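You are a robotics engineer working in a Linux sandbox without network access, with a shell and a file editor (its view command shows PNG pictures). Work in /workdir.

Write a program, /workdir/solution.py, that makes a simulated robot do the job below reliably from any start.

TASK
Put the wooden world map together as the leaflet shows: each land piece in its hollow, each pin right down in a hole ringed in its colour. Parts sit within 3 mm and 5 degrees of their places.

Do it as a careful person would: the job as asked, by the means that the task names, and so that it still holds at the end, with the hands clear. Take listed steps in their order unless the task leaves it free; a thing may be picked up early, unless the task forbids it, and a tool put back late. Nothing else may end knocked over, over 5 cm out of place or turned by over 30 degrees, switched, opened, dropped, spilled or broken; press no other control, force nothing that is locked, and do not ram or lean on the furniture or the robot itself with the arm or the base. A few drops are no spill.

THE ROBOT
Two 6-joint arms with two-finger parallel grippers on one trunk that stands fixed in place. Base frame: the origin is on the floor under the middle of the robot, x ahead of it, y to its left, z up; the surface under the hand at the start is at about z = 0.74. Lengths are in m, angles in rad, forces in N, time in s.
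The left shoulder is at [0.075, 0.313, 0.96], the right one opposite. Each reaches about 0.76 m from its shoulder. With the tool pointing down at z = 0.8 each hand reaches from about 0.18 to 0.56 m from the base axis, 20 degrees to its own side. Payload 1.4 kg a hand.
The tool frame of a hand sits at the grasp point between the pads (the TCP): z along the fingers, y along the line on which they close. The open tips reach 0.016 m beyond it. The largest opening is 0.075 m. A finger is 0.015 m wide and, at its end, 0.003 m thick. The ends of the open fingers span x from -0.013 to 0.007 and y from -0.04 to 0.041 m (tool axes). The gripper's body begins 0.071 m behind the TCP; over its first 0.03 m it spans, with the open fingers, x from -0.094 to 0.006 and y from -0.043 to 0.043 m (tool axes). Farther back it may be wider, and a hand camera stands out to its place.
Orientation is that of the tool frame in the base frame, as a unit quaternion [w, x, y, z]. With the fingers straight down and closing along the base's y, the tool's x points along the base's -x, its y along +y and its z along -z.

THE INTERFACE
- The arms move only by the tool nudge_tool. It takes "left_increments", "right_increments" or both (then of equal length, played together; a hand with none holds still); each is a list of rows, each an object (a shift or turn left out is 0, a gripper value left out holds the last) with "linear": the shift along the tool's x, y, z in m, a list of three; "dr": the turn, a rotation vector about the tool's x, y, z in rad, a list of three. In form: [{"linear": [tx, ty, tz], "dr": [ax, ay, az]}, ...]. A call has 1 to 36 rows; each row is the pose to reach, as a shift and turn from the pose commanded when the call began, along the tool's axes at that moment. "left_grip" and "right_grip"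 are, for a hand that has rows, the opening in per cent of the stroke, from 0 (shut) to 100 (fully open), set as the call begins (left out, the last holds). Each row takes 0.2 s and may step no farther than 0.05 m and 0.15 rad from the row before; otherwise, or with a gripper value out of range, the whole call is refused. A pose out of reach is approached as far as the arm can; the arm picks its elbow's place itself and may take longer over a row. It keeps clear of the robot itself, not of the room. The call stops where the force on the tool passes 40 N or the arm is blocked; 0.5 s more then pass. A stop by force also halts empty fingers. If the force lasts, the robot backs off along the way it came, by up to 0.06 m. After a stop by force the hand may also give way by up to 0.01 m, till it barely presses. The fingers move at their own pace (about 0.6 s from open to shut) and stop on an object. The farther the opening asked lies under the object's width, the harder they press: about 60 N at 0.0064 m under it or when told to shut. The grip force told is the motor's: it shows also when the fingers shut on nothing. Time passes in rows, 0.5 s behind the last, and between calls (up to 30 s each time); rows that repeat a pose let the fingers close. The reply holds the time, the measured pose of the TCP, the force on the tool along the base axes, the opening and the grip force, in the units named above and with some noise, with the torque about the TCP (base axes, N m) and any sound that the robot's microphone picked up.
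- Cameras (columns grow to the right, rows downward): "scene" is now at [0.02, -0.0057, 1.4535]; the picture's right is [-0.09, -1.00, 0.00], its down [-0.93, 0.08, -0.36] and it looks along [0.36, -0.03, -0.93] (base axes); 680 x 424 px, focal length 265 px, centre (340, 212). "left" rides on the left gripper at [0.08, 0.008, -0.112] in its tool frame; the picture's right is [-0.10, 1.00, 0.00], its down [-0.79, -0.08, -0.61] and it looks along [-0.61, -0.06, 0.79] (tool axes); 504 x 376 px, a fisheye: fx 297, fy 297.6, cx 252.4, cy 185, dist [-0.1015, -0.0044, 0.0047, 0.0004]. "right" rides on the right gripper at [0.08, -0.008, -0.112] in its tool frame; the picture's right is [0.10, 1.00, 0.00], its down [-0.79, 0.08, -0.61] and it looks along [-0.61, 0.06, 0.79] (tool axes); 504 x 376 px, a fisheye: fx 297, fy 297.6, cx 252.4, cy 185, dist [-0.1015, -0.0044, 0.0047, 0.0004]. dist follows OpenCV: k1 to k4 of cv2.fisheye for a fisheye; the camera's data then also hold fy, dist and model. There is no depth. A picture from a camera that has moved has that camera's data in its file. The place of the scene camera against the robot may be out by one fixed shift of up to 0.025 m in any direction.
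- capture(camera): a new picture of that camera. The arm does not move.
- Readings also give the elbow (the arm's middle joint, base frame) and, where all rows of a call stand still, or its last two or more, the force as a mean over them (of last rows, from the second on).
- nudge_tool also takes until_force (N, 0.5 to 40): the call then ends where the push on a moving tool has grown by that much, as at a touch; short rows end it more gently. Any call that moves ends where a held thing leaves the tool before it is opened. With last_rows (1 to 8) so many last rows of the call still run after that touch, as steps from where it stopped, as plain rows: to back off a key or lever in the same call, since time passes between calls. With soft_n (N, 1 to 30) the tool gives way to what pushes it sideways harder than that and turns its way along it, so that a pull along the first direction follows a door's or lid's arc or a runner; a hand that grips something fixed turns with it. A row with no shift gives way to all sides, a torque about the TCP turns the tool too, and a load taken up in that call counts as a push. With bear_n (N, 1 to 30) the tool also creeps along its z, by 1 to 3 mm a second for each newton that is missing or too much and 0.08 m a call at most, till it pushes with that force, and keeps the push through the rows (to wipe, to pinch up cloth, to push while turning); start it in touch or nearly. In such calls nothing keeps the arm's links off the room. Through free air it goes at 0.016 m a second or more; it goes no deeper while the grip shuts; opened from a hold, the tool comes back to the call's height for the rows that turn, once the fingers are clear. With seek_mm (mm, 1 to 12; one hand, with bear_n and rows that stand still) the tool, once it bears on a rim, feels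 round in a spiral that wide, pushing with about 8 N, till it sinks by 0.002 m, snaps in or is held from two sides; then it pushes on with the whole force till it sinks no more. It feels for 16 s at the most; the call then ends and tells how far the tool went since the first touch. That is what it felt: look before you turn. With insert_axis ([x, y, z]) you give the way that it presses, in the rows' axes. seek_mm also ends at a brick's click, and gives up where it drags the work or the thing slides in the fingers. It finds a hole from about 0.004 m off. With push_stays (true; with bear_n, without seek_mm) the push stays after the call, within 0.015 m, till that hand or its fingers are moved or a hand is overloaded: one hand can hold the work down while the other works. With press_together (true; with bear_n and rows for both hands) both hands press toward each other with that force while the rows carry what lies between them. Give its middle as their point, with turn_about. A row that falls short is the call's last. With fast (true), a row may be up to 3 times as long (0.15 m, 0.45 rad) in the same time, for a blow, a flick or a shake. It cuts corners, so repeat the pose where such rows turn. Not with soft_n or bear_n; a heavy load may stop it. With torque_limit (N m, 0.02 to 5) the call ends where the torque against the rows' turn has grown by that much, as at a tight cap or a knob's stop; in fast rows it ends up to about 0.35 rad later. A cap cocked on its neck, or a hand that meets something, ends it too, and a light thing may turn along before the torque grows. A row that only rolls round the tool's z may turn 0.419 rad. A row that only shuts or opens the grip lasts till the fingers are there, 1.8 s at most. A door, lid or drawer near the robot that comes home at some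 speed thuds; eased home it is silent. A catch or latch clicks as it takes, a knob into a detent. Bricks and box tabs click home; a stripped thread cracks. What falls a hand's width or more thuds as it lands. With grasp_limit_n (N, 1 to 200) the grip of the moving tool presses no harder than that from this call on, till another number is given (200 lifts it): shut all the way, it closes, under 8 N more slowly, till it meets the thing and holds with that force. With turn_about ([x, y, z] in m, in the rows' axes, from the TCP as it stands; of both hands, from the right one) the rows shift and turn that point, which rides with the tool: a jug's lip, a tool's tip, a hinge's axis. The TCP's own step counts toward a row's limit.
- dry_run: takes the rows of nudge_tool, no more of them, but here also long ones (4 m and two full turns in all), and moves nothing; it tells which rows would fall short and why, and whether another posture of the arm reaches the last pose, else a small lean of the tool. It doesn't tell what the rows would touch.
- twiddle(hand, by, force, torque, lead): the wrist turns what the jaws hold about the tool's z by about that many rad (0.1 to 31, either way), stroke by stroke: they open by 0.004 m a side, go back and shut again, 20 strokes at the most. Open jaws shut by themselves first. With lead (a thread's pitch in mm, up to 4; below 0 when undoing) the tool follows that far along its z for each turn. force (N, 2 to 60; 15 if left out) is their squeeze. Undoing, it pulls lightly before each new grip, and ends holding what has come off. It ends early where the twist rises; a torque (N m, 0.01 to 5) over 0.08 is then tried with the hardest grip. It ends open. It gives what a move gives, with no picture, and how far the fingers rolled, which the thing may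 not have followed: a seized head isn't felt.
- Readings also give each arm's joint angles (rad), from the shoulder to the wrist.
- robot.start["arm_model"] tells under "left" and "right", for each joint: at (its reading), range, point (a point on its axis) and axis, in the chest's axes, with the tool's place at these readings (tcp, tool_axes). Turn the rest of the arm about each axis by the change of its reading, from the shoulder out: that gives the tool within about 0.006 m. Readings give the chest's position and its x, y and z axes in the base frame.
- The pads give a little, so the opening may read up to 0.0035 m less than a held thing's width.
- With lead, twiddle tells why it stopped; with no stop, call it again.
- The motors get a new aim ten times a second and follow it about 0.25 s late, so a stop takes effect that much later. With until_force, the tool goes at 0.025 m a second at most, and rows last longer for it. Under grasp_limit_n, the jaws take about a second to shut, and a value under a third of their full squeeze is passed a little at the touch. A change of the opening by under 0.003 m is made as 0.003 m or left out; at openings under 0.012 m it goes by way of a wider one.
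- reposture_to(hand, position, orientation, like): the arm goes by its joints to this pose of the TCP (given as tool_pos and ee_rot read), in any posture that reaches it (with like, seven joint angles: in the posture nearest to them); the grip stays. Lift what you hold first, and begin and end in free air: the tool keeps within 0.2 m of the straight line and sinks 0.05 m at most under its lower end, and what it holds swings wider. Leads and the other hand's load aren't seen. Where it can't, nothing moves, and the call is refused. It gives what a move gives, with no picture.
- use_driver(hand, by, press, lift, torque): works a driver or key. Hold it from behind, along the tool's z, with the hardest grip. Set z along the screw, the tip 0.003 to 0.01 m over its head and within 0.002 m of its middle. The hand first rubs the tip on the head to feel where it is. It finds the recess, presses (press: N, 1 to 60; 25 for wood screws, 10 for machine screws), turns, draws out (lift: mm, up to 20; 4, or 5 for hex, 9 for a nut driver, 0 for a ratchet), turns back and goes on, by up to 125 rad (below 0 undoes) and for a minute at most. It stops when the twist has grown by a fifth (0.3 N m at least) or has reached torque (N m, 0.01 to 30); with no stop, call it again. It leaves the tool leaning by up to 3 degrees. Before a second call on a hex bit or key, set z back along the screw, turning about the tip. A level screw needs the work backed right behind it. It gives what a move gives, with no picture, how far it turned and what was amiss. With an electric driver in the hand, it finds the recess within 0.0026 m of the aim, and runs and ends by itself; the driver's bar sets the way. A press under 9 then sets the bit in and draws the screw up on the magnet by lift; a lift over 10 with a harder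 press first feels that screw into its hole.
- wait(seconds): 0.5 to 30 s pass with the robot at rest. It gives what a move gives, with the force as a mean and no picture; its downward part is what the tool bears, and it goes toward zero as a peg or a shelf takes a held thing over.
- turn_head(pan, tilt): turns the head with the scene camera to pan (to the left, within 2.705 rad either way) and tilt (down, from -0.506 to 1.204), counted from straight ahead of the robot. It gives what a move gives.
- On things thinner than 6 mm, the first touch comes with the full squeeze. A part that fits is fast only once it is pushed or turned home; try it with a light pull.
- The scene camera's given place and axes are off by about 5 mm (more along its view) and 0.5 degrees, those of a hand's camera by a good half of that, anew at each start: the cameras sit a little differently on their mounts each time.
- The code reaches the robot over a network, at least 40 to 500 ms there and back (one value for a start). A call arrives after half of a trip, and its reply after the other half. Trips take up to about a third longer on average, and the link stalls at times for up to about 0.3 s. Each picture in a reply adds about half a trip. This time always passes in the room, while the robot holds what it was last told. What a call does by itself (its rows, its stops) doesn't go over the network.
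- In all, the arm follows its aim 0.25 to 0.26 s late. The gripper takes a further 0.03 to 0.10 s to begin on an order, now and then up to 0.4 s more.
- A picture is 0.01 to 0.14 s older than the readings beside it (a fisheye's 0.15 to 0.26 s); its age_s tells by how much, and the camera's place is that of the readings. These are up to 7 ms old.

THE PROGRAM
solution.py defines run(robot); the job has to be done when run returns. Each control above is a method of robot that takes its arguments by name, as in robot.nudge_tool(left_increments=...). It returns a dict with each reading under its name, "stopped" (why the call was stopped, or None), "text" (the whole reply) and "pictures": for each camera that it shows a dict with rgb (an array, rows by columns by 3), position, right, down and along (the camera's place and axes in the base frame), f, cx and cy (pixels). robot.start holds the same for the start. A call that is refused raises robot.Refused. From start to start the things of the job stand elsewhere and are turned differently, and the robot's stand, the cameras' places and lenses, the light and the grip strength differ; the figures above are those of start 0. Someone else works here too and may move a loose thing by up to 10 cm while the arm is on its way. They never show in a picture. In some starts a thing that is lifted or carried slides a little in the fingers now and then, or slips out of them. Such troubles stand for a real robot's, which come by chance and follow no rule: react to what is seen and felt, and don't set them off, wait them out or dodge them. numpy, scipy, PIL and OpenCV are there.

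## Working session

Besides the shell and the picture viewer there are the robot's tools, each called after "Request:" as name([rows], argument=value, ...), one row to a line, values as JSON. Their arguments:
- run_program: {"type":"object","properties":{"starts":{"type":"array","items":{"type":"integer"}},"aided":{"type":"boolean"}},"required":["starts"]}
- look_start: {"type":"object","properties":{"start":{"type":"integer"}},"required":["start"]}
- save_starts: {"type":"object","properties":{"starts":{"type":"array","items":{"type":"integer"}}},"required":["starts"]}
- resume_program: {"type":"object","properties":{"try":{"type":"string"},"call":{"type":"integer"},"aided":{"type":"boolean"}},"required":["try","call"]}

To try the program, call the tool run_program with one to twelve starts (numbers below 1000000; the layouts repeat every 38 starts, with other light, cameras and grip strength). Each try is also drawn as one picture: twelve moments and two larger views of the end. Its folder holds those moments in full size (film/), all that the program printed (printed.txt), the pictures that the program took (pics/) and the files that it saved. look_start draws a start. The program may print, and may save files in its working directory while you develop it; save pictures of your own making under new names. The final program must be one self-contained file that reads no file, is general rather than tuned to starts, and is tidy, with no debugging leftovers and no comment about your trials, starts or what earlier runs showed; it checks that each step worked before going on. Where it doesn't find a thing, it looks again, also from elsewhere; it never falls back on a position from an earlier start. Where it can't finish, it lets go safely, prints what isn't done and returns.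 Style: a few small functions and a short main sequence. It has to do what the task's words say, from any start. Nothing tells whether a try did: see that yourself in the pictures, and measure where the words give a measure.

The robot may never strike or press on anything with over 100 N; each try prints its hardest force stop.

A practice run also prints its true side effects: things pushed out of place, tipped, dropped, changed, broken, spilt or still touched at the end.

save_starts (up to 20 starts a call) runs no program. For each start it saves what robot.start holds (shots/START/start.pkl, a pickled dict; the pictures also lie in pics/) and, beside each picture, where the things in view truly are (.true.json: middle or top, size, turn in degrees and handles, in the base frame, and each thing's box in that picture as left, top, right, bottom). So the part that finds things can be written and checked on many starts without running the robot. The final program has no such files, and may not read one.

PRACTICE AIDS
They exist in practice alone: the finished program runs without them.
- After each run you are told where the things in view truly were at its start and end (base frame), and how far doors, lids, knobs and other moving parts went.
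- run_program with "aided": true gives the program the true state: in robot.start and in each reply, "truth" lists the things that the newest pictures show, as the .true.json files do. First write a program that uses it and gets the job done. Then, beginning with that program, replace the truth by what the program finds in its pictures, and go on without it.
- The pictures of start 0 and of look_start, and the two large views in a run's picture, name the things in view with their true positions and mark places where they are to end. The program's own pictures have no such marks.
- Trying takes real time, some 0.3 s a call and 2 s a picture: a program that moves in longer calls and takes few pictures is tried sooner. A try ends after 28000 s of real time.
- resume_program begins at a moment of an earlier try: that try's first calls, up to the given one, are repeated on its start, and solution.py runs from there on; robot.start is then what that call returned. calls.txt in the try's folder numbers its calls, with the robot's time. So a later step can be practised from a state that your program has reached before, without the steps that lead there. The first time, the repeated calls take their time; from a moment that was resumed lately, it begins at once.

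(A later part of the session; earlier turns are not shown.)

View /workdir/v/m.png

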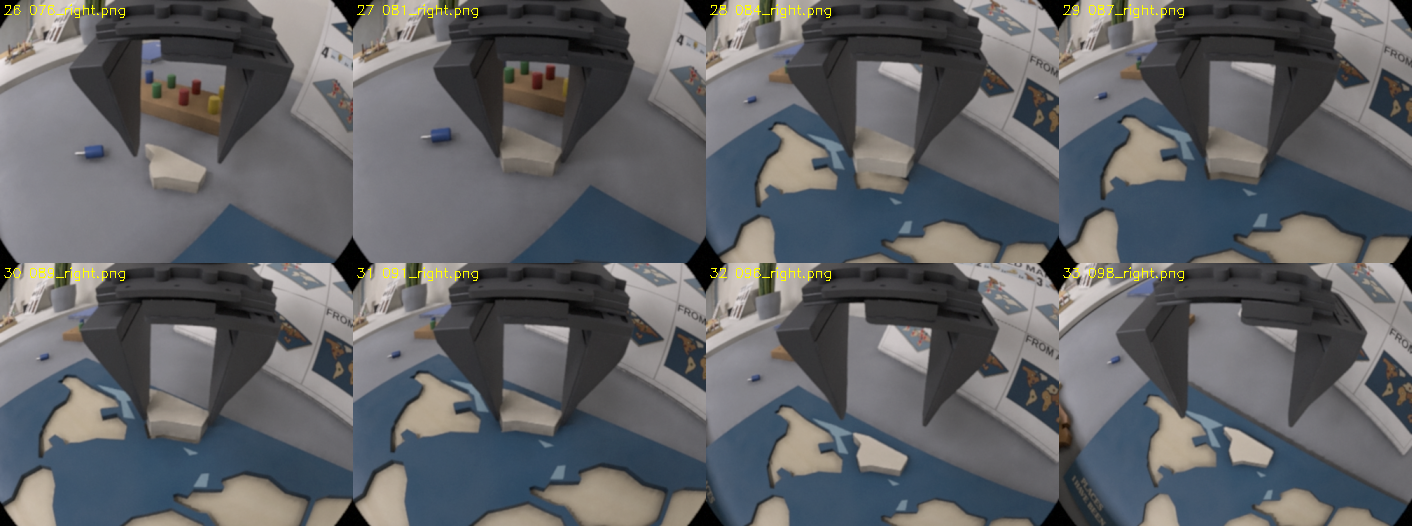

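```bash
cd /workdir && ls && wc -l src/* && cat src/a_models.py src/b_vision.py
```

```text
pics
runs
shots
solution.py
src
src_v1
src_v2
src_v3
start0
tools
v
  344 src/a_models.py
  167 src/b_vision.py
   87 src/c_find.py
  147 src/d_arm.py
  191 src/e_plan.py
  276 src/f_work.py
  272 src/g_job.py
 1484 total
"""Puts the wooden world map together: each land piece into its hollow, then each pin into a ring of its colour.

Poses are 4 x 4 matrices in the base frame. Lengths are in metres, except in the drawings, which are in millimetres.
"""
import contextlib
import itertools

import cv2
import numpy as np
from scipy.optimize import least_squares
from scipy.spatial import KDTree
from scipy.spatial.transform import Rotation

TABLE = 0.74
BOARD_TOP, SEA_LAYER, HOLLOW_DEPTH, HOLLOW_PLAY = 0.018, 0.0045, 0.004, 0.00075
RING_RADIUS, KNOB_RADIUS, KNOB_HEIGHT = 0.0075, 0.007, 0.018
HEAD_RADIUS, HEAD_LENGTH, SHAFT_LENGTH = 0.006, 0.018, 0.012
RIGHT_DOWN, PIN_PUSH, TIME_ALLOWED = 0.0018, 30.0, 3600

# The pieces in the leaflet's order, drawn on the board (x east, y north). A tint is log(red/green), log(blue/green).
PIECES = {
    'Greenland': dict(tint=(0.06, -0.13), outline=[
        -75.4, 87.5, -70.0, 74.8, -59.5, 66.6, -53.1, 73.2, -29.9, 83.1, -31.8, 96.5, -34.0, 99.5, -75.8, 99.5,
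        -90.3, 94.6, -90.3, 92.6]),
    'South America': dict(tint=(0.14, -0.33), holes=[('green', -75.35, -37.66)], outline=[
        -99.9, -8.6, -103.1, -28.3, -91.9, -48.3, -96.3, -92.3, -86.9, -99.2, -82.7, -81.9, -73.7, -75.9, -63.0, -60.1,
        -53.5, -51.1, -47.7, -29.2, -65.6, -19.3, -77.5, -7.9, -91.7, -2.2]),
    'North America': dict(tint=(0.35, -0.48), knob=(-127.59, 61.88),
                          holes=[('red', -140.37, 36.22), ('blue', -108.47, 34.79)], outline=[
        -198.7, 67.5, -199.0, 60.1, -185.5, 64.3, -167.5, 63.9, -154.6, 50.6, -154.0, 35.7, -139.6, 15.5, -129.3, 5.5,
        -107.8, -5.4, -105.7, -2.8, -109.4, 2.1, -109.5, 10.4, -119.0, 9.9, -119.9, 18.8, -108.1, 21.8, -103.1, 20.4,
        -87.7, 43.7, -72.9, 55.0, -82.8, 67.6, -97.9, 70.1, -105.1, 58.8, -115.9, 65.3, -104.1, 78.4, -119.1, 84.9,
        -158.0, 82.1, -191.4, 83.4, -205.7, 75.7]),
    'Australia': dict(tint=(0.33, -0.41), holes=[('blue', 151.09, -54.98)], outline=[
        127.9, -71.0, 146.5, -68.9, 157.9, -77.0, 170.6, -75.8, 175.4, -57.5, 161.7, -35.2, 156.9, -36.4, 145.3, -36.1,
        125.5, -52.5]),
    'Europe': dict(tint=(0.14, -0.30), holes=[('red', 36.7, 59.53)], outline=[
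        -16.2, 38.3, -2.2, 39.5, 2.9, 41.7, 19.1, 33.1, 27.0, 38.5, 50.1, 42.8, 62.3, 54.9, 63.3, 79.4, 42.3, 78.0,
        25.9, 83.5, 9.1, 79.1, -1.6, 65.8, 2.9, 61.7, 2.7, 59.4, -11.4, 50.4, -11.7, 44.8, -18.8, 42.1]),
    'Africa': dict(tint=(0.28, -0.52), knob=(9.3, 4.19), holes=[('yellow', 23.68, -43.65)], outline=[
        -26.8, 14.9, -27.6, 0.5, -16.9, -14.9, 2.1, -16.6, 7.2, -29.2, 6.3, -47.0, 16.2, -72.0, 32.2, -60.5,
        40.9, -42.7, 40.2, -27.7, 53.7, -4.4, 43.9, -1.0, 31.4, 24.9, 15.8, 25.8, 4.7, 34.1, -14.3, 32.6]),
    'Asia': dict(tint=(0.39, -0.47), knob=(103.92, 59.52),
                 holes=[('yellow', 83.78, 20.13), ('green', 122.89, 25.86)], outline=[
        49.7, 1.5, 66.5, 13.7, 76.9, 9.2, 82.2, -5.5, 100.1, 9.5, 110.6, -12.9, 122.1, -3.4, 120.6, 6.4, 124.5, 8.9,
        137.4, 22.4, 137.9, 32.2, 144.2, 32.1, 146.1, 36.5, 158.9, 48.8, 161.0, 62.3, 173.7, 63.7, 178.6, 54.4,
        186.8, 65.7, 203.8, 70.7, 205.9, 80.9, 127.3, 86.9, 115.6, 93.6, 81.0, 86.3, 69.1, 78.9, 66.5, 51.2,
        53.2, 38.1, 32.5, 33.4]),
}
HOLDER = dict(tint=(0.26, -0.40), thick=0.018, outline=[-72, -34, 72, -34, 72, 34, -72, 34],
              holes=[(None, x, y) for x in (-54, -18, 18, 54) for y in (-18, 18)])
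BOARD_RIM = [-225, -120, 225, -120, 225, 120, -225, 120]
PIN_TINTS = {'yellow': (0.2, -1.2), 'green': (-0.45, -0.6), 'blue': (-0.33, 0.5), 'red': (1.2, -0.3)}

# The change of red, green and blue that is expected when going outward across an edge.
OFF_WOOD, ONTO_WOOD, LIGHTER, DARKER = (-1, 0, 0.85), (1, 0, -0.75), (0.3, 0.5, 0.7), (-0.3, -0.3, -0.3)
OFF_RING = {'red': (-0.3, 1, 0.6), 'blue': (1, 0.3, -1), 'green': (1, -0.5, 0.3), 'yellow': (-0.2, -0.8, 1)}
OFF_PIN = {'red': (-0.7, 1, 0.3), 'blue': (0.7, 0.4, -1), 'green': (0.7, -1, 0.5), 'yellow': (-0.4, -0.6, 1)}

# A finger's outline as its camera sees it, in the tool frame; y counts outward from the pad.
FINGER = np.array([[7.4, 17.4, -35.1], [7.3, 7.5, -11.0], [7.2, 2.2, 19.1], [4.9, 0.1, 16.7], [-6.6, -0.3, 13.6],
                   [-42.9, 1.8, -27.1]]) / 1000
TIP, PAD_HALF, STROKE = 0.016, 0.0065, 0.075
BASE_PLATE = np.array([[-0.1, -0.425], [0.165, -0.425], [0.165, 0.425], [-0.1, 0.425]])
ARM_FOOT = np.array([0.06, 0.3, 0.96])
FLIP = np.diag([-1.0, 1.0, -1.0, 1.0])


class Setback(Exception):
    """A step didn't work; the part has to be looked for and taken up anew."""


# ---------------------------------------------------------------- geometry

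def shift(x=0.0, y=0.0, z=0.0):
    x, y, z = np.broadcast_arrays(x, y, z)
    pose = np.tile(np.eye(4), x.shape + (1, 1))
    pose[..., :3, 3] = np.stack([x, y, z], -1)
    return pose


def turn(axis, angle):
    pose = np.tile(np.eye(4), np.shape(angle) + (1, 1))
    i, j = ('xyz'.index(axis) + 1) % 3, ('xyz'.index(axis) + 2) % 3
    pose[..., i, i] = pose[..., j, j] = np.cos(angle)
    pose[..., j, i], pose[..., i, j] = np.sin(angle), -np.sin(angle)
    return pose


def from_twist(twist):
    pose = shift(*twist[:3])
    pose[:3, :3] = Rotation.from_rotvec(twist[3:]).as_matrix()
    return pose


def to_twist(pose):
    return np.concatenate([pose[..., :3, 3], Rotation.from_matrix(pose[..., :3, :3]).as_rotvec()], -1)


def apply(pose, points):
    return points @ np.swapaxes(pose[..., :3, :3], -1, -2) + pose[..., None, :3, 3]


def heading(pose):
    return np.arctan2(pose[1, 0], pose[0, 0])


def levelled(pose, z=TABLE):
    return shift(*pose[:2, 3], z) @ turn('z', heading(pose))


def at_height(points, z):
    return np.column_stack([points, np.broadcast_to(z, len(points))])


def norm(vectors):
    return np.linalg.norm(vectors, axis=-1)


inv = np.linalg.inv


def inside(polygon, points):
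    a, b = polygon, np.roll(polygon, -1, 0)
    x, y = points[:, :1], points[:, 1:2]
    crossing = a[:, 0] + (y - a[:, 1]) * (b[:, 0] - a[:, 0]) / (b[:, 1] - a[:, 1] + 1e-12)
    return (((a[:, 1] > y) != (b[:, 1] > y)) & (crossing > x)).sum(1) % 2 == 1


def along(corners, step, margin, closed=True):
    """Points along a polygon's sides, kept off its corners, with the sides' directions."""
    points, directions = [], []
    for a, b in zip(corners, np.roll(corners, -1, 0) if closed else corners[1:]):
        length = norm(b - a)
        count = max(1, int((length - 2 * margin) / step) + 1)
        points.append((a + b) / 2 + np.outer(np.arange(count) - (count - 1) / 2, b - a) * step / length)
        directions.append(np.tile((b - a) / length, (count, 1)))
    return np.vstack(points), np.vstack(directions)


def outward(directions):
    return np.column_stack([directions[:, 1], -directions[:, 0]])


def widened(polygon, by):
    sides = np.roll(polygon, -1, 0) - polygon
    after = outward(sides / norm(sides)[:, None])
    before = np.roll(after, 1, 0)
    return polygon + by * (after + before) / np.maximum(1 + (after * before).sum(1), 0.5)[:, None]


def filled(polygon, step=0.002):
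    grid = np.mgrid[tuple(slice(a, b, step) for a, b in zip(polygon.min(0), polygon.max(0)))].reshape(2, -1).T
    return np.vstack([grid[inside(polygon, grid)], along(polygon, step, 0)[0]])


def rectangle(near, far, half_width):
    return np.array([[near, -half_width], [far, -half_width], [far, half_width], [near, half_width]])


def circle(count=32):
    """Points of the unit circle and the directions in which it runs there."""
    angles = np.arange(count) * 2 * np.pi / count
    return np.column_stack([np.cos(angles), np.sin(angles)]), np.column_stack([-np.sin(angles), np.cos(angles)])


def cylinder(radius, bottom, top):
    return np.vstack([at_height(filled(radius * circle(12)[0]), z) for z in np.linspace(bottom, top, 6)])


def edge(points, directions, change, keep=slice(None)):
    """Rows of an edge model: a point, the edge's direction (anticlockwise as seen) and the change of colour."""
    directions = directions if directions.shape[1] == 3 else at_height(directions, 0)
    return np.column_stack([points, directions, np.tile(change, (len(points), 1))])[keep]


def carried(edges, pose):
    return np.column_stack([apply(pose, edges[:, :3]), edges[:, 3:6] @ pose[:3, :3].T, edges[:, 6:]])


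def pointing_down(direction, lean):
    """The tool's attitude with its fingers down, leaning toward the given compass direction."""
    return turn('z', direction) @ turn('y', -np.asarray(lean)) @ FLIP


# ---------------------------------------------------------------- the things on the table

class Thing:
    """Something with a pose, which it keeps relative to whatever it is in: a place, a part or a hand."""

    def __init__(self, name, pose=None, within=None):
        self.name, self.offset, self.within = name, pose, within

    @property
    def pose(self):
        if self.within is None:
            return self.offset
        return None if self.within.pose is None else self.within.pose @ self.offset

    def put(self, pose, within=None):
        self.offset, self.within = pose if within is None else inv(within.pose) @ pose, within

    def is_in(self, other):
        return self is other or isinstance(self.within, Thing) and self.within.is_in(other) or self.within is other


class Place(Thing):
    """Where a part may be put: a hollow, a hole or a spot on the bare table."""

    def __init__(self, name, pose, within=None, depth=0.0, colour=None):
        super().__init__(name, pose, within)
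        self.depth, self.colour = depth, colour
        self.cloud = cylinder(RING_RADIUS + 0.001, 0, 0)


class Slab(Thing):
    """A flat wooden part: a land piece or the pin holder. Its frame is in the middle of its underside."""

    def __init__(self, name, outline, tint, holes=(), knob=None, thick=0.014, board=None):
        super().__init__(name)
        outline = np.reshape(outline, (-1, 2)) / 1000
        middle = (outline.min(0) + outline.max(0)) / 2
        self.thick, self.outline = thick, outline - middle
        self.tints = [tint] + [PIN_TINTS[colour] for colour in PIN_TINTS if any(hole[0] in (colour, None) for hole in holes)]
        self.holes = [Place('hole in ' + name, shift(*np.array([x, y]) / 1000 - middle, thick), self, SHAFT_LENGTH, colour)
                      for colour, x, y in holes]
        self.knob = None if knob is None else np.array(knob) / 1000 - middle
        self.hollow = Place('hollow', shift(*middle, BOARD_TOP - HOLLOW_DEPTH), board, HOLLOW_DEPTH)
        self.cloud = np.vstack([at_height(filled(self.outline), z) for z in (0, thick / 2, thick)])
        if knob is not None:
            self.cloud = np.vstack([self.cloud, cylinder(KNOB_RADIUS, thick, thick + KNOB_HEIGHT) + [*self.knob, 0]])
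        self.border = along(widened(self.outline, -0.00013), 0.0015, 0.001)
        self.under_top, self.marks = shift(z=-thick), at_height(self.outline, 0)

    def edges(self, eye, foot=True):
        points, directions = self.border
        out = outward(directions)
        facing = ((eye[:2] - points) * out).sum(1)
        side = facing * self.thick / norm(eye - at_height(points, 0)) ** 2 > 0.01
        beside = points + (eye[:2] - points) * (np.sign(facing) * self.thick / eye[2])[:, None]
        clear = ~inside(self.outline, beside + 0.002 * out) & ~inside(self.outline, (points + beside) / 2 + 0.001 * out)
        rows = [edge(at_height(points, self.thick), directions, OFF_WOOD, (facing < 0) & clear),
                edge(at_height(points, 0.0007), directions, OFF_WOOD, side & clear & foot),
                edge(at_height(points, self.thick), directions, DARKER, side)]
        ring, around = circle(24)
        rows += [edge(apply(hole.offset, at_height(RING_RADIUS * ring, 0)), around, OFF_RING[hole.colour])
                 for hole in self.holes if hole.colour]
        rows = np.vstack(rows)
        for z in np.linspace(0, KNOB_HEIGHT, 3) + self.thick if self.knob is not None else ():
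            sight = rows[:, :2] + (eye[:2] - rows[:, :2]) * ((z - rows[:, 2]) / (eye[2] - rows[:, 2]))[:, None]
            rows = rows[norm(sight - self.knob) > KNOB_RADIUS + 0.0025]
        return rows


class Pin(Thing):
    """A map pin. Its frame is under its head, with z toward the head's top. Its outline is that of a lying head."""

    thick, outline = HEAD_RADIUS, rectangle(-HEAD_LENGTH / 2, HEAD_LENGTH / 2, HEAD_RADIUS)
    under_top = turn('y', np.pi / 2) @ shift(z=-HEAD_LENGTH / 2)
    marks = np.array([[0, 0, -SHAFT_LENGTH]])

    def __init__(self, colour):
        super().__init__(colour + ' pin')
        self.colour, self.tints = colour, [PIN_TINTS[colour]]
        self.cloud = np.vstack([cylinder(HEAD_RADIUS, 0, HEAD_LENGTH), cylinder(0.002, -SHAFT_LENGTH, 0)])

    def edges(self, eye, foot=True):
        ring, around = circle(56)
        radius, rounding = 0.00565, 0.0005
        near = ring @ eye[:2] - radius
        rows = []
        for z, way in ((HEAD_LENGTH - rounding, 1), (rounding, -1))[:1 + foot]:
            end_seen = way * (eye[2] - z) > 0
            shown = (near if not end_seen else -near) > 0.2 * norm(eye[:2])
            rows.append(edge(at_height(radius * ring, z), around * (way if end_seen else -way), OFF_PIN[self.colour], shown))
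        across = np.array([-eye[1], eye[0]]) / norm(eye[:2])
        heights = np.linspace(0.002 if foot else 0.008, HEAD_LENGTH - 0.002, 14)
        for way in (1, -1):
            rows.append(edge(at_height(np.tile(way * radius * across, (14, 1)), heights),
                             np.tile([0, 0, way], (14, 1)), OFF_PIN[self.colour]))
        return np.vstack(rows)


class Board(Thing):
    """The board with its hollows and their pieces. Its frame is in the middle of its underside."""

    def __init__(self):
        super().__init__('board')
        self.pieces = [Slab(name, board=self, **drawing) for name, drawing in PIECES.items()]
        self.outline = np.reshape(BOARD_RIM, (-1, 2)) / 1000
        self.hollows = {piece: widened(piece.outline, HOLLOW_PLAY) + piece.hollow.offset[:2, 3] for piece in self.pieces}
        self.cloud = at_height(filled(self.outline), BOARD_TOP)

    def edges(self, eye, foot=True):
        points, directions = along(self.outline, 0.004, 0.003)
        facing = ((eye[:2] - points) * outward(directions)).sum(1)
        rows = [edge(at_height(points, BOARD_TOP - SEA_LAYER * (facing > 0)), directions, ONTO_WOOD,
                     (facing < -0.01) | (facing > 0.04))]
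        for piece, hollow in self.hollows.items():
            if piece.within is piece.hollow:
                seat = piece.hollow.offset @ piece.offset
                rows.append(carried(piece.edges(apply(inv(seat), eye[None])[0], foot=False)[::3], seat))
                continue
            points, directions = along(hollow, 0.002, 0.0012)
            out = outward(directions)
            far = ((eye[:2] - points) * out).sum(1) < 0
            beside = points + (eye[:2] - points) * (np.where(far, 1, -1) * HOLLOW_DEPTH / (eye[2] - BOARD_TOP))[:, None]
            clear = inside(hollow, beside - 0.001 * out) & inside(hollow, beside - 0.003 * out)
            rows.append(edge(at_height(points, BOARD_TOP - SEA_LAYER * far), directions, OFF_WOOD, clear))
        return np.vstack(rows)


class Leaflet(Thing):
    """The standing leaflet as an obstacle, with room to spare. Its frame is at its foot, with x toward its back."""

    def __init__(self):
        super().__init__('leaflet')
        ground = filled(rectangle(-0.008, 0.2, 0.218))
        self.cloud = at_height(ground, np.minimum(2.1 * (ground[:, 0] + 0.01), 0.28))


def misfit(part, pose):
    """How far the part's marks lie from where they would be at the given pose, along the base's axes."""
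    return apply(part.pose, part.marks) - apply(pose, part.marks)


def sits_in(part, place):
    return part.within is place and part.offset[2, 3] < RIGHT_DOWN


def settled(part):
    """The pose of a part in its place without the noise of measuring: level, and right down unless it stands proud."""
    x, y = (0, 0) if isinstance(part, Pin) else part.offset[:2, 3]
    z = 0 if sits_in(part, part.within) else part.offset[2, 3]
    return part.within.pose @ shift(x, y, z) @ turn('z', heading(part.offset))


def finger_edges(opening):
    rows = []
    for side in (1, -1):
        points, directions = along(FINGER * [1, side, 1] + [0, side * opening / 2, 0], 0.003, 0.0015, closed=False)
        rows.append(edge(points, side * directions, (0.4, 0.4, 0.4)))
    return np.vstack(rows)


# ---------------------------------------------------------------- seeing

class View:
    """A picture, the pose of its camera, and the pixels that are hidden by the hand or lie outside the lens."""

    def __init__(self, picture, pose=None):
        self.rgb = cv2.GaussianBlur(np.asarray(picture['rgb'], np.float32), (0, 0), 0.7)
        self.focal = np.array([picture['f'], picture.get('fy', picture['f'])])
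        self.centre = np.array([picture['cx'], picture['cy']])
        self.fisheye = picture.get('dist')
        if pose is None:
            pose = shift(*picture['position'])
            axes = np.transpose([picture[axis] for axis in ('right', 'down', 'along')])
            pose[:3, :3] = Rotation.from_matrix(axes).as_matrix()
        self.pose, self.grey = pose, None
        self.blind = np.pad(np.zeros(np.array(self.rgb.shape[:2]) - 8, np.uint8), 4, constant_values=1)

    def project(self, points):
        local = (points - self.pose[:3, 3]) @ self.pose[:3, :3]
        radius = norm(local[..., :2]) + 1e-9
        if self.fisheye is None:
            reach = radius / np.maximum(local[..., 2], 1e-3)
        else:
            angle = np.arctan2(radius, local[..., 2])
            reach = angle * np.polyval([*self.fisheye[::-1], 1], angle ** 2)
        return local[..., :2] * (reach / radius)[..., None] * self.focal + self.centre

    def sample(self, image, pixels):
        pixels = np.clip(pixels, -5, 2000).astype(np.float32)
        return cv2.remap(image, pixels[..., 0], pixels[..., 1], cv2.INTER_LINEAR, borderMode=cv2.BORDER_REPLICATE)

    def cover_hand(self, tool, opening):
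        rows, columns = np.indices(self.blind.shape)
        self.blind[(rows > self.centre[1] + 75) | (np.hypot(columns - self.centre[0], rows - self.centre[1]) > 262)] = 1
        outline = np.vstack([[0.0074, 0.028, -0.06], FINGER, [-0.07, 0.003, -0.055]])
        for side in (1, -1):
            points = along(outline * [1, side, 1] + [0, side * opening / 2, 0], 0.002, 0, closed=False)[0]
            corners = [np.int32(self.project(apply(tool, points)).round())]
            cv2.fillPoly(self.blind, corners, 1)
            cv2.polylines(self.blind, corners, True, 1, 7)

    def hidden_by(self, things):
        """The blind pixels together with those that the given things cover."""
        cover = np.zeros_like(self.blind)
        for thing in things:
            pixels = np.clip(self.project(apply(thing.pose, thing.cloud)), 0, np.array(cover.shape[::-1]) - 1)
            cover[tuple(np.int32(pixels.round()).T[::-1])] = 1
        size = 3 if self.fisheye is None else 9
        return self.blind | cv2.dilate(cover, cv2.getStructuringElement(cv2.MORPH_ELLIPSE, (size, size)))

    def find_edges(self, pixels, normals, changes, span):
        """How far along each normal the expected change of colour lies, and how strong it is."""
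        steps = np.arange(-span - 1, span + 1.1, 0.5)
        lines = pixels[:, None] + steps[:, None] * normals[:, None]
        profile = sum(self.sample(self.rgb, lines + k * outward(normals)[:, None]) for k in (-1, 0, 1)) / 3
        score = np.einsum('nsc,nc->ns', profile[:, 2:] - profile[:, :-2], changes) / (profile.mean((1, 2))[:, None] + 10)
        before, here, after = score[:, :-2], score[:, 1:-1], score[:, 2:]
        peaks = np.where((here >= before) & (here >= after), here, 0)
        best = np.arange(len(pixels)), np.argmax(peaks * np.exp(-0.5 * (steps[2:-2] / span) ** 2), 1)
        between = (before - after)[best] / ((before - 2 * here + after)[best] - 1e-9)
        return steps[2:-2][best[1]] + np.clip(between / 4, -0.25, 0.25), peaks[best]

    def fit(self, edges, pose, spread, spans=(6, 4, 3, 2, 2), hide=(), **options):
        """Moves a pose until a model's edges lie on the picture's; gives it and the share of the edges found.

        The spread tells how far the pose may be off, along and about its own axes. A seventh figure is the number of
        pixels by which the whole outline may look too wide: the size of a small thing doesn't tell its distance.
        """
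        blind, start, share = self.hidden_by(hide), pose, 0.0
        firmness = np.diag((2.0 / np.asarray(spread)) ** 2)
        for span in spans:
            rows = edges(apply(inv(pose), self.pose[None, :3, 3])[0], **options)
            rows = rows[self.sample(blind, self.project(apply(pose, rows[:, :3]))[None])[0] == 0] if len(rows) else rows
            if len(rows) < 10:
                return start, 0.0
            points = rows[:, :3]
            pixels = self.project(apply(pose, points))
            slopes = np.stack([self.project(apply(pose, points + 1e-5 * axis)) - pixels for axis in np.eye(3)], -1) / 1e-5
            normals = -outward(np.einsum('nij,nj->ni', slopes, rows[:, 3:6]))
            normals /= norm(normals)[:, None] + 1e-9
            pull = np.einsum('ni,nij->nj', normals, slopes)
            pull = np.column_stack([pull, np.cross(points, pull), np.ones(len(pull))])[:, :len(spread)]
            offsets, strength = self.find_edges(pixels, normals, rows[:, 6:], span)
            miss, moved = offsets / 2, np.append(to_twist(inv(start) @ pose), 0)[:len(spread)]
            for _ in range(5):
                weights = np.clip(strength / 0.03 - 0.7, 0, 1) / (1 + (miss / (span / 6 + 0.2)) ** 2) * 16
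                step = np.linalg.solve(pull.T @ (pull * weights[:, None]) + firmness,
                                       pull.T @ (weights * offsets) - firmness @ moved)
                miss = offsets - pull @ step
            pose = pose @ from_twist(step[:6])
            share = np.mean((strength > 0.025) & (abs(miss) < 1))
        return pose, share

    def flatten(self, middle, reach, z, cell, hide=()):
        """The picture redrawn on the level plane at height z: the cells' places, colours and whether they are seen."""
        xs, ys = (np.arange(c - r, c + r, cell) for c, r in zip(middle, np.broadcast_to(reach, 2)))
        places = np.stack([*np.meshgrid(xs, ys), np.full((len(ys), len(xs)), z)], -1)
        pixels = self.project(places)
        return places, self.sample(self.rgb, pixels), self.sample(self.hidden_by(hide), pixels) == 0

    def table_grey(self, hide=()):
        _, colours, seen = self.flatten((0.45, 0), (0.2, 0.6), TABLE, 0.01, hide)
        return np.median(colours[seen & (np.ptp(colours, axis=-1) < 0.3 * colours.mean(-1))], 0)

    def tints(self, colours):
        logs = np.log(colours / self.grey + 0.02)
        return logs[..., ::2] - logs[..., 1:2]

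    def likeness(self, colours, tints):
        """From 1 for colours that have one of the tints to -1 for those far from all of them."""
        misses = norm(self.tints(colours)[..., None, :] - tints) / norm(np.array(tints))
        return np.clip((0.47 - misses.min(-1)) / 0.2, -1, 1)

    def matches(self, part, middle, reach, level, count, hide=()):
        """The poses at which a part, lying at the given level, best matches the picture; each with its score."""
        size = norm(part.outline).max()
        cell = np.sqrt(size) * (0.012 if self.fisheye is None else 0.008)
        places, colours, seen = self.flatten(middle, np.add(reach, size), level + part.thick, cell, hide)
        likeness, found = seen * self.likeness(colours, part.tints), []
        layers = [(widened(part.outline, 0.008), -1), (part.outline, 1)]
        for score, pose in best_matches(places, likeness, layers, np.radians(np.arange(0, 360, 8)), count):
            near = (likeness > 0) & (norm(places - pose[:3, 3]) < size)
            tint = self.tints(colours[near][inside(part.outline, apply(inv(pose), places[near])[:, :2])])
            if len(tint):
                miss = norm(np.median(tint, 0) - part.tints[0]) / max(norm(np.array(part.tints[0])), 0.5)
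                found.append((score - 0.8 * miss, pose @ part.under_top))
        return sorted(found, key=lambda match: -match[0])

    def shows_colour(self, pin, pose):
        """Whether the pin's colour shows where its head would be at this pose."""
        pixels = self.project(apply(pose, cylinder(0.004, 0.003, HEAD_LENGTH - 0.002)))[None]
        seen = self.sample(self.blind, pixels) == 0
        return seen.any() and np.mean(self.likeness(self.sample(self.rgb, pixels)[seen], pin.tints) > 0) > 0.75

    def streak(self, pin_pose):
        """How plainly a thin streak shows where a pin with this pose would have its shaft."""
        across = np.cross(pin_pose[:3, 2], self.pose[:3, 3] - pin_pose[:3, 3])
        shaft = apply(pin_pose, np.outer(np.linspace(-0.004, -0.01, 7), [0, 0, 1]))
        pixels = self.project(shaft[:, None] + np.outer([-0.0037, -0.001, 0, 0.001, 0.0037], across / norm(across)))
        colours = np.log(self.sample(self.rgb, pixels) + 5)
        middle, flanks = colours[:, 1:4], colours[:, ::4]
        beyond = np.maximum(middle - flanks.max(1, keepdims=True), flanks.min(1, keepdims=True) - middle)
        return np.maximum(beyond, 0).max(1).mean() if not self.sample(self.blind, pixels).any() else np.nan


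def best_matches(places, likeness, layers, directions, count):
    """The level poses at which a drawing, given as polygons with their values, best matches a map of likeness."""
    cell = places[0, 1, 0] - places[0, 0, 0]
    half = int(norm(layers[0][0]).max() / cell) + 2
    padded = np.pad(np.float32(likeness), half)
    scores = []
    for direction in directions:
        drawing = np.zeros((2 * half + 1,) * 2, np.float32)
        for polygon, value in layers:
            corners = polygon @ turn('z', direction)[:2, :2].T / cell + half
            cv2.fillPoly(drawing, [np.int32(corners * 16)], value, shift=4)
        drawing /= 2 * np.where(drawing > 0, (drawing > 0).sum(), (drawing < 0).sum())
        scores.append(cv2.matchTemplate(padded, drawing, cv2.TM_CCORR))
    scores, found = np.array(scores), []
    for _ in range(count):
        k, i, j = np.unravel_index(scores.argmax(), scores.shape)
        found.append((scores[k, i, j], shift(*places[i, j]) @ turn('z', directions[k])))
        alike = np.cos(np.asarray(directions) - directions[k]) > 0.8
        scores[np.ix_(alike, *(abs(np.arange(n) - c) < 0.7 * half for n, c in zip(scores.shape[1:], (i, j))))] = -1
    return found
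```

```bash
cd /workdir && cat src/c_find.py src/d_arm.py
```

```text
def in_reach(pose):
    return norm(abs(pose[:2, 3]) - ARM_FOOT[:2]) < 0.78


def find_board(view, board, middle, reach, directions, tilt):
    places, colours, seen = view.flatten(middle, reach + np.array([0.16, 0.26]), TABLE + BOARD_TOP, 0.003)
    warmth = (colours[..., 0] - colours[..., 2]) / (colours.sum(-1) + 20)
    layers = [(widened(board.outline, 0.02), -1), (board.outline, 1), *((hollow, -1) for hollow in board.hollows.values())]
    spans = (5, 4, 3, 2, 2) if view.fisheye is None else (16, 12, 8, 6, 4, 3, 2, 2)
    best = 0.6, None
    for _, pose in best_matches(places, seen * np.clip((-0.07 - warmth) / 0.05, -1, 1), layers, directions, 3):
        pose, share = view.fit(board.edges, pose @ shift(z=-BOARD_TOP), [0.03] * 3 + [tilt, tilt, 0.1], spans)
        best = max(best, (share, pose), key=lambda entry: entry[0])
    if best[0] < 0.85: note('board share %.2f' % best[0])
    return best[1]


def find_leaflet(view, board):
    """The leaflet's pose, from the white strip along its foot."""
    places, colours, seen = view.flatten((0.62, 0), (0.3, 0.58), TABLE, 0.003, [board])
    white = np.where(seen, np.clip(((colours / view.grey).min(-1) - 1.3) / 0.15, -1, 1), -1)
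    layers = [(rectangle(-0.02, 0.04, 0.24), -1), (rectangle(0, 0.04, 0.213), 1)]
    score, pose = best_matches(places, white, layers, np.radians(np.arange(-45, 46, 1.5)), 1)[0]
    if score < 0.5:
        raise Setback('the leaflet is not to be seen')
    return pose


def share_out(view, slabs, hide):
    """Gives each slab its best match in a picture of the whole table, the surest first and no two on one spot."""
    matches = [(score, pose, slab) for slab in slabs for score, pose in view.matches(slab, (0.45, 0), (0.33, 0.75), TABLE, 40, hide)
               if score > 0.3 and in_reach(pose)]
    found = {}
    for _, pose, slab in sorted(matches, key=lambda match: -match[0]):
        overlaps = [inside(widened(other.outline, 0.003), apply(inv(found[other]) @ pose, slab.cloud[::5])).mean() for other in found]
        if slab not in found and max(overlaps, default=0) < 0.15:
            found[slab] = pose
    return found


def expectation(thing):
    """Where a thing is expected, how far it may be from there along and about its axes, and the search's spans."""
    far, near = (10, 8, 6, 4, 3, 2, 2), (4, 3, 2, 2)
    if isinstance(thing, Board):
        return levelled(thing.pose), [0.004] * 3 + [0.01] * 3, far
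    if isinstance(thing, Pin):
        if isinstance(thing.within, Place):
            return settled(thing), [0.0005] * 3 + [0.005] * 3 + [3], near
        if thing.within is not None:
            return thing.pose, [0.0007, 0.0007, 0.0012] + [0.005] * 3 + [3], (6,) + near
        return thing.pose, [0.004] * 3 + [0.15, 0.005, 0.005, 0.3], far
    if isinstance(thing.within, Place):
        return settled(thing), [0.0006, 0.0006, 0.0003, 0.003, 0.003, 0.01], near
    if thing.within is not None:
        return thing.pose, [0.002] * 3 + [0.02] * 3, (6,) + near
    return thing.pose, [0.005] * 3 + [0.012, 0.012, 0.05], far


def find_loose(view, part, point, heights, hide):
    """The pose of a part that lies near a point, on the table or on other things; None if it isn't to be seen."""
    is_pin, best = isinstance(part, Pin), (0.65, None)
    around = heights[map_cells(point + at_height(filled(rectangle(-0.11, 0.11, 0.11), 0.01), 0))]
    for level in [TABLE] + [TABLE + BOARD_TOP + 0.003] * bool((around > TABLE + 0.015).any()):
        slant, loose = (0.008, 0.003) if level == TABLE else (0.15, 0.008)
        spread = [loose, 0.005, 0.005, 0.2, 0.005, 0.005, 0.3] if is_pin else [0.006, 0.006, loose, slant, slant, 0.1]
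        for score, pose in view.matches(part, point[:2], 0.11, level, 6, hide):
            if score < 0.3:
                break
            pose, share = view.fit(part.edges, pose, spread, (8, 6, 4, 3, 2, 2))
            cloud = apply(pose, part.cloud)
            ground = heights[map_cells(cloud)]
            gap = cloud[:, 2].min() - np.median(ground) if is_pin else np.percentile(cloud[:, 2] - ground, 6)
            if share > 0.5: note('  candidate %s level %.3f score %.2f share %.2f gap %.1f' % (part.name, level, score, share, gap * 1000), pose[:3, 3] * 1000)
            if share > best[0] + 0.1 * (level > TABLE and best[1] is not None) and abs(gap) < 0.011:
                best = share, shift(z=-gap) @ pose
    return right_way_round(view, best[1]) if is_pin and best[1] is not None else best[1]


def right_way_round(view, pose):
    """The pose of a lying pin with its shaft at the end where it shows; None if the picture doesn't tell."""
    ends = [pose, pose @ shift(z=HEAD_LENGTH) @ turn('x', np.pi)]
    streaks = [view.streak(end) for end in ends]
    note('  streaks', np.array(streaks) * 100)
    return ends[np.argmax(streaks)] if np.max(streaks) > 2 * np.min(streaks) + 0.015 else None


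# ---------------------------------------------------------------- the arms

JOINT_LOW = np.array([-2.4, -1.2, 0.36, -1.5, -1.5, -2.03])
JOINT_HIGH = np.array([2.4, 2.0, 3.0, 1.51, 1.5, 2.03])
STIFFNESS = np.array([80, 80, 80, 10, 10, 10])
UPPER_ARM, FOREARM, ELBOW_SET = 0.264, np.hypot(0.245, 0.06), np.arctan2(0.06, 0.245)
HAND = FLIP @ shift(0.044, 0, 0.1663)


def forward(base, joints):
    """The tool's pose for the joints: waist, shoulder, elbow, wrist pitch, wrist side and roll."""
    waist, shoulder, elbow, pitch, side, roll = np.moveaxis(joints, -1, 0)
    return (base @ turn('z', waist) @ shift(0.02) @ turn('y', shoulder) @ shift(z=UPPER_ARM)
            @ turn('y', elbow - np.pi / 2) @ shift(0.245, 0, 0.06) @ turn('y', pitch - np.pi / 2) @ shift(z=-0.074)
            @ turn('x', side) @ turn('z', roll) @ HAND)


def backward(base, tool):
    """The joints for a pose of the tool; beyond its reach the arm is given as stretched."""
    wrist = inv(base) @ tool @ inv(HAND)
    waist = np.arctan2(wrist[..., 1, 3], wrist[..., 0, 3])
    wrist = turn('z', -waist) @ wrist
    tilt = np.arctan2(wrist[..., 0, 2], wrist[..., 2, 2])
    out, up = wrist[..., 0, 3] - 0.02 + 0.074 * np.sin(tilt), wrist[..., 2, 3] + 0.074 * np.cos(tilt)
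    bend = np.arccos(np.clip((out ** 2 + up ** 2 - UPPER_ARM ** 2 - FOREARM ** 2) / (2 * UPPER_ARM * FOREARM), -1, 1))
    shoulder = np.arctan2(out, up) - np.arctan2(FOREARM * np.sin(bend), UPPER_ARM + FOREARM * np.cos(bend))
    return np.stack([waist, shoulder, bend + ELBOW_SET, tilt + np.pi - shoulder - bend - ELBOW_SET,
                     -np.arcsin(np.clip(wrist[..., 1, 2], -1, 1)), np.arctan2(wrist[..., 1, 0], wrist[..., 1, 1])], -1)


def joint_error(joints, slack):
    """How far the true joints lie from their readings: six offsets, and four that grow with the arm's weight."""
    _, shoulder, elbow, pitch, side, _ = np.moveaxis(joints, -1, 0)
    hand = np.sin(shoulder + elbow + pitch)
    forearm = np.sin(shoulder + elbow - ELBOW_SET) + 0.4 * hand
    weight = [0 * hand, 0.8 * np.sin(shoulder) + 0.5 * forearm, forearm, hand * np.cos(side), -np.sin(side), 0 * hand]
    return slack[:6] + np.stack(weight, -1) * [0, *slack[6:10], 0]


class Arm:
    """One arm with its gripper and camera. Joints are as the motors read them; tool poses are the true ones."""

    def __init__(self, robot, name, side):
        self.robot, self.name, self.side, self.base = robot, name, side, shift(*ARM_FOOT * [1, side, 1])
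        self.slack = np.zeros(10)
        self.take(robot.start)
        self.aim = self.joints
        self.mount = inv(forward(self.base, self.joints)) @ View(robot.start['pictures'][name]).pose
        self.grey = None

    def take(self, reply):
        pose = shift(*reply[self.name + '_tool_pos'])
        pose[:3, :3] = Rotation.from_quat(np.roll(reply[self.name + '_ee_rot'], -1)).as_matrix()
        self.joints, self.opening, self.time = backward(self.base, pose), reply[self.name + '_width'], reply['time_s']

    def tool_at(self, joints):
        return forward(self.base, joints + joint_error(joints, self.slack))

    def joints_for(self, tool):
        true = backward(self.base, tool)
        return true - joint_error(true - joint_error(true, self.slack), self.slack)

    @property
    def tool(self):
        return self.tool_at(self.joints)

    pose = tool

    def play(self, path, opening=None):
        """Runs through a list of joint aims, one to a row."""
        options = {} if opening is None else {self.name + '_grip': float(np.clip(100 * opening / STROKE, 0, 100))}
        path = np.clip(path, JOINT_LOW - 0.02, JOINT_HIGH + 0.02)
        while len(path):
            rows = to_twist(inv(forward(self.base, self.aim)) @ forward(self.base, path[:36]))
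            count = np.argmax(np.append(norm(rows[:, 3:]) > 2.5, True))
            options[self.name + '_increments'] = [dict(linear=row[:3].tolist(), dr=row[3:].tolist()) for row in rows[:count]]
            try:
                reply = self.robot.nudge_tool(**options)
            except self.robot.Refused as refusal:
                raise Setback('a move of the %s arm was refused: %s' % (self.name, refusal))
            self.take(reply)
            self.aim, path = path[count - 1], path[count:]
            if reply['stopped']:
                self.aim = self.joints
                raise Setback('the %s arm stopped: %s' % (self.name, reply['stopped']))

    def between(self, start, goal, step):
        """Joint aims from start to goal that move the tool by no more than a step each."""
        poses = forward(self.base, np.linspace(start, goal, 21))
        twists = to_twist(inv(poses[:-1]) @ poses[1:])
        count = int(20 * max(norm(twists[:, :3]).max() / step, norm(twists[:, 3:]).max() / 0.13)) + 1
        return np.linspace(start, goal, count + 1)[1:]

    def go(self, goals, step, opening=None):
        path = [self.aim]
        for goal in goals:
            path += [*self.between(path[-1], goal, step), goal]
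        self.play(path[1:], opening)

    def follow(self, corners, step, opening=None):
        """Goes through free air, where the arm must end near its aim; if not, the robot's command differs from it."""
        for way in (corners, corners[-1:]):
            self.go(way, step, opening)
            if norm(to_twist(inv(self.tool) @ self.tool_at(self.aim)) * [1, 1, 1, 0.2, 0.2, 0.2]) < 0.009:
                return
            note('RESYNC', to_twist(inv(self.tool) @ self.tool_at(self.aim)) * 1000)
            self.aim = self.joints

    def reach(self, tool, within):
        """Moves straight to a pose and corrects for the soft joints until the readings are near enough."""
        goal = self.joints_for(tool)
        self.go([goal], 0.012)
        for _ in range(3):
            if norm((self.tool[:3, 3] - tool[:3, 3]) * [1, 1, 0.7]) > within:
                self.play([goal + np.clip(self.aim - goal + 0.7 * (goal - self.joints), -0.025, 0.025)] * 2)

    def rise(self, height):
        self.go(self.joints_for(shift(z=height * np.array([0.2, 0.45, 1])) @ self.tool), 0.01)

    def push(self, point, way, force):
        """Pushes a point of the hand straight down a short way, aiming each soft joint as far beyond as the force needs."""
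        levers = apply(self.tool_at(self.joints + 1e-4 * np.eye(6)) @ inv(self.tool), point[None])[:, 0, 2] - point[2]
        with contextlib.suppress(Setback):
            self.go([self.joints_for(shift(z=-way) @ self.tool) - force * levers / 1e-4 / STIFFNESS], 0.008)
        note('PUSHED', (self.aim - self.joints) * 1000, REC.last[self.name + '_ft_force'])
        self.go([self.joints], 0.02)

    def grip(self, opening):
        self.play([self.aim] * 4, opening)

    def look(self):
        view = View(self.robot.capture(camera=self.name)['pictures'][self.name], self.tool @ self.mount)
        view.cover_hand(self.tool, self.opening)
        view.grey = self.grey
        return view

    def find_mount(self, rgb):
        """Learns from the fingers' outlines in a picture where the camera truly sits on the hand."""
        view = View(dict(self.robot.start['pictures'][self.name], rgb=rgb), self.mount)
        fits = [view.fit(lambda eye: finger_edges(self.opening), shift(x, y, -0.7 * x), [0.01] * 3 + [0.004] * 3, (8, 6, 4, 3, 2))
                for x, y in itertools.product((0, -0.005, 0.005), repeat=2)]
        tool, share = max(fits, key=lambda fit: fit[1])
        note('mount', self.name, share, to_twist(tool) * 1000)
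        if share > 0.7:
            self.mount = inv(tool) @ self.mount
```

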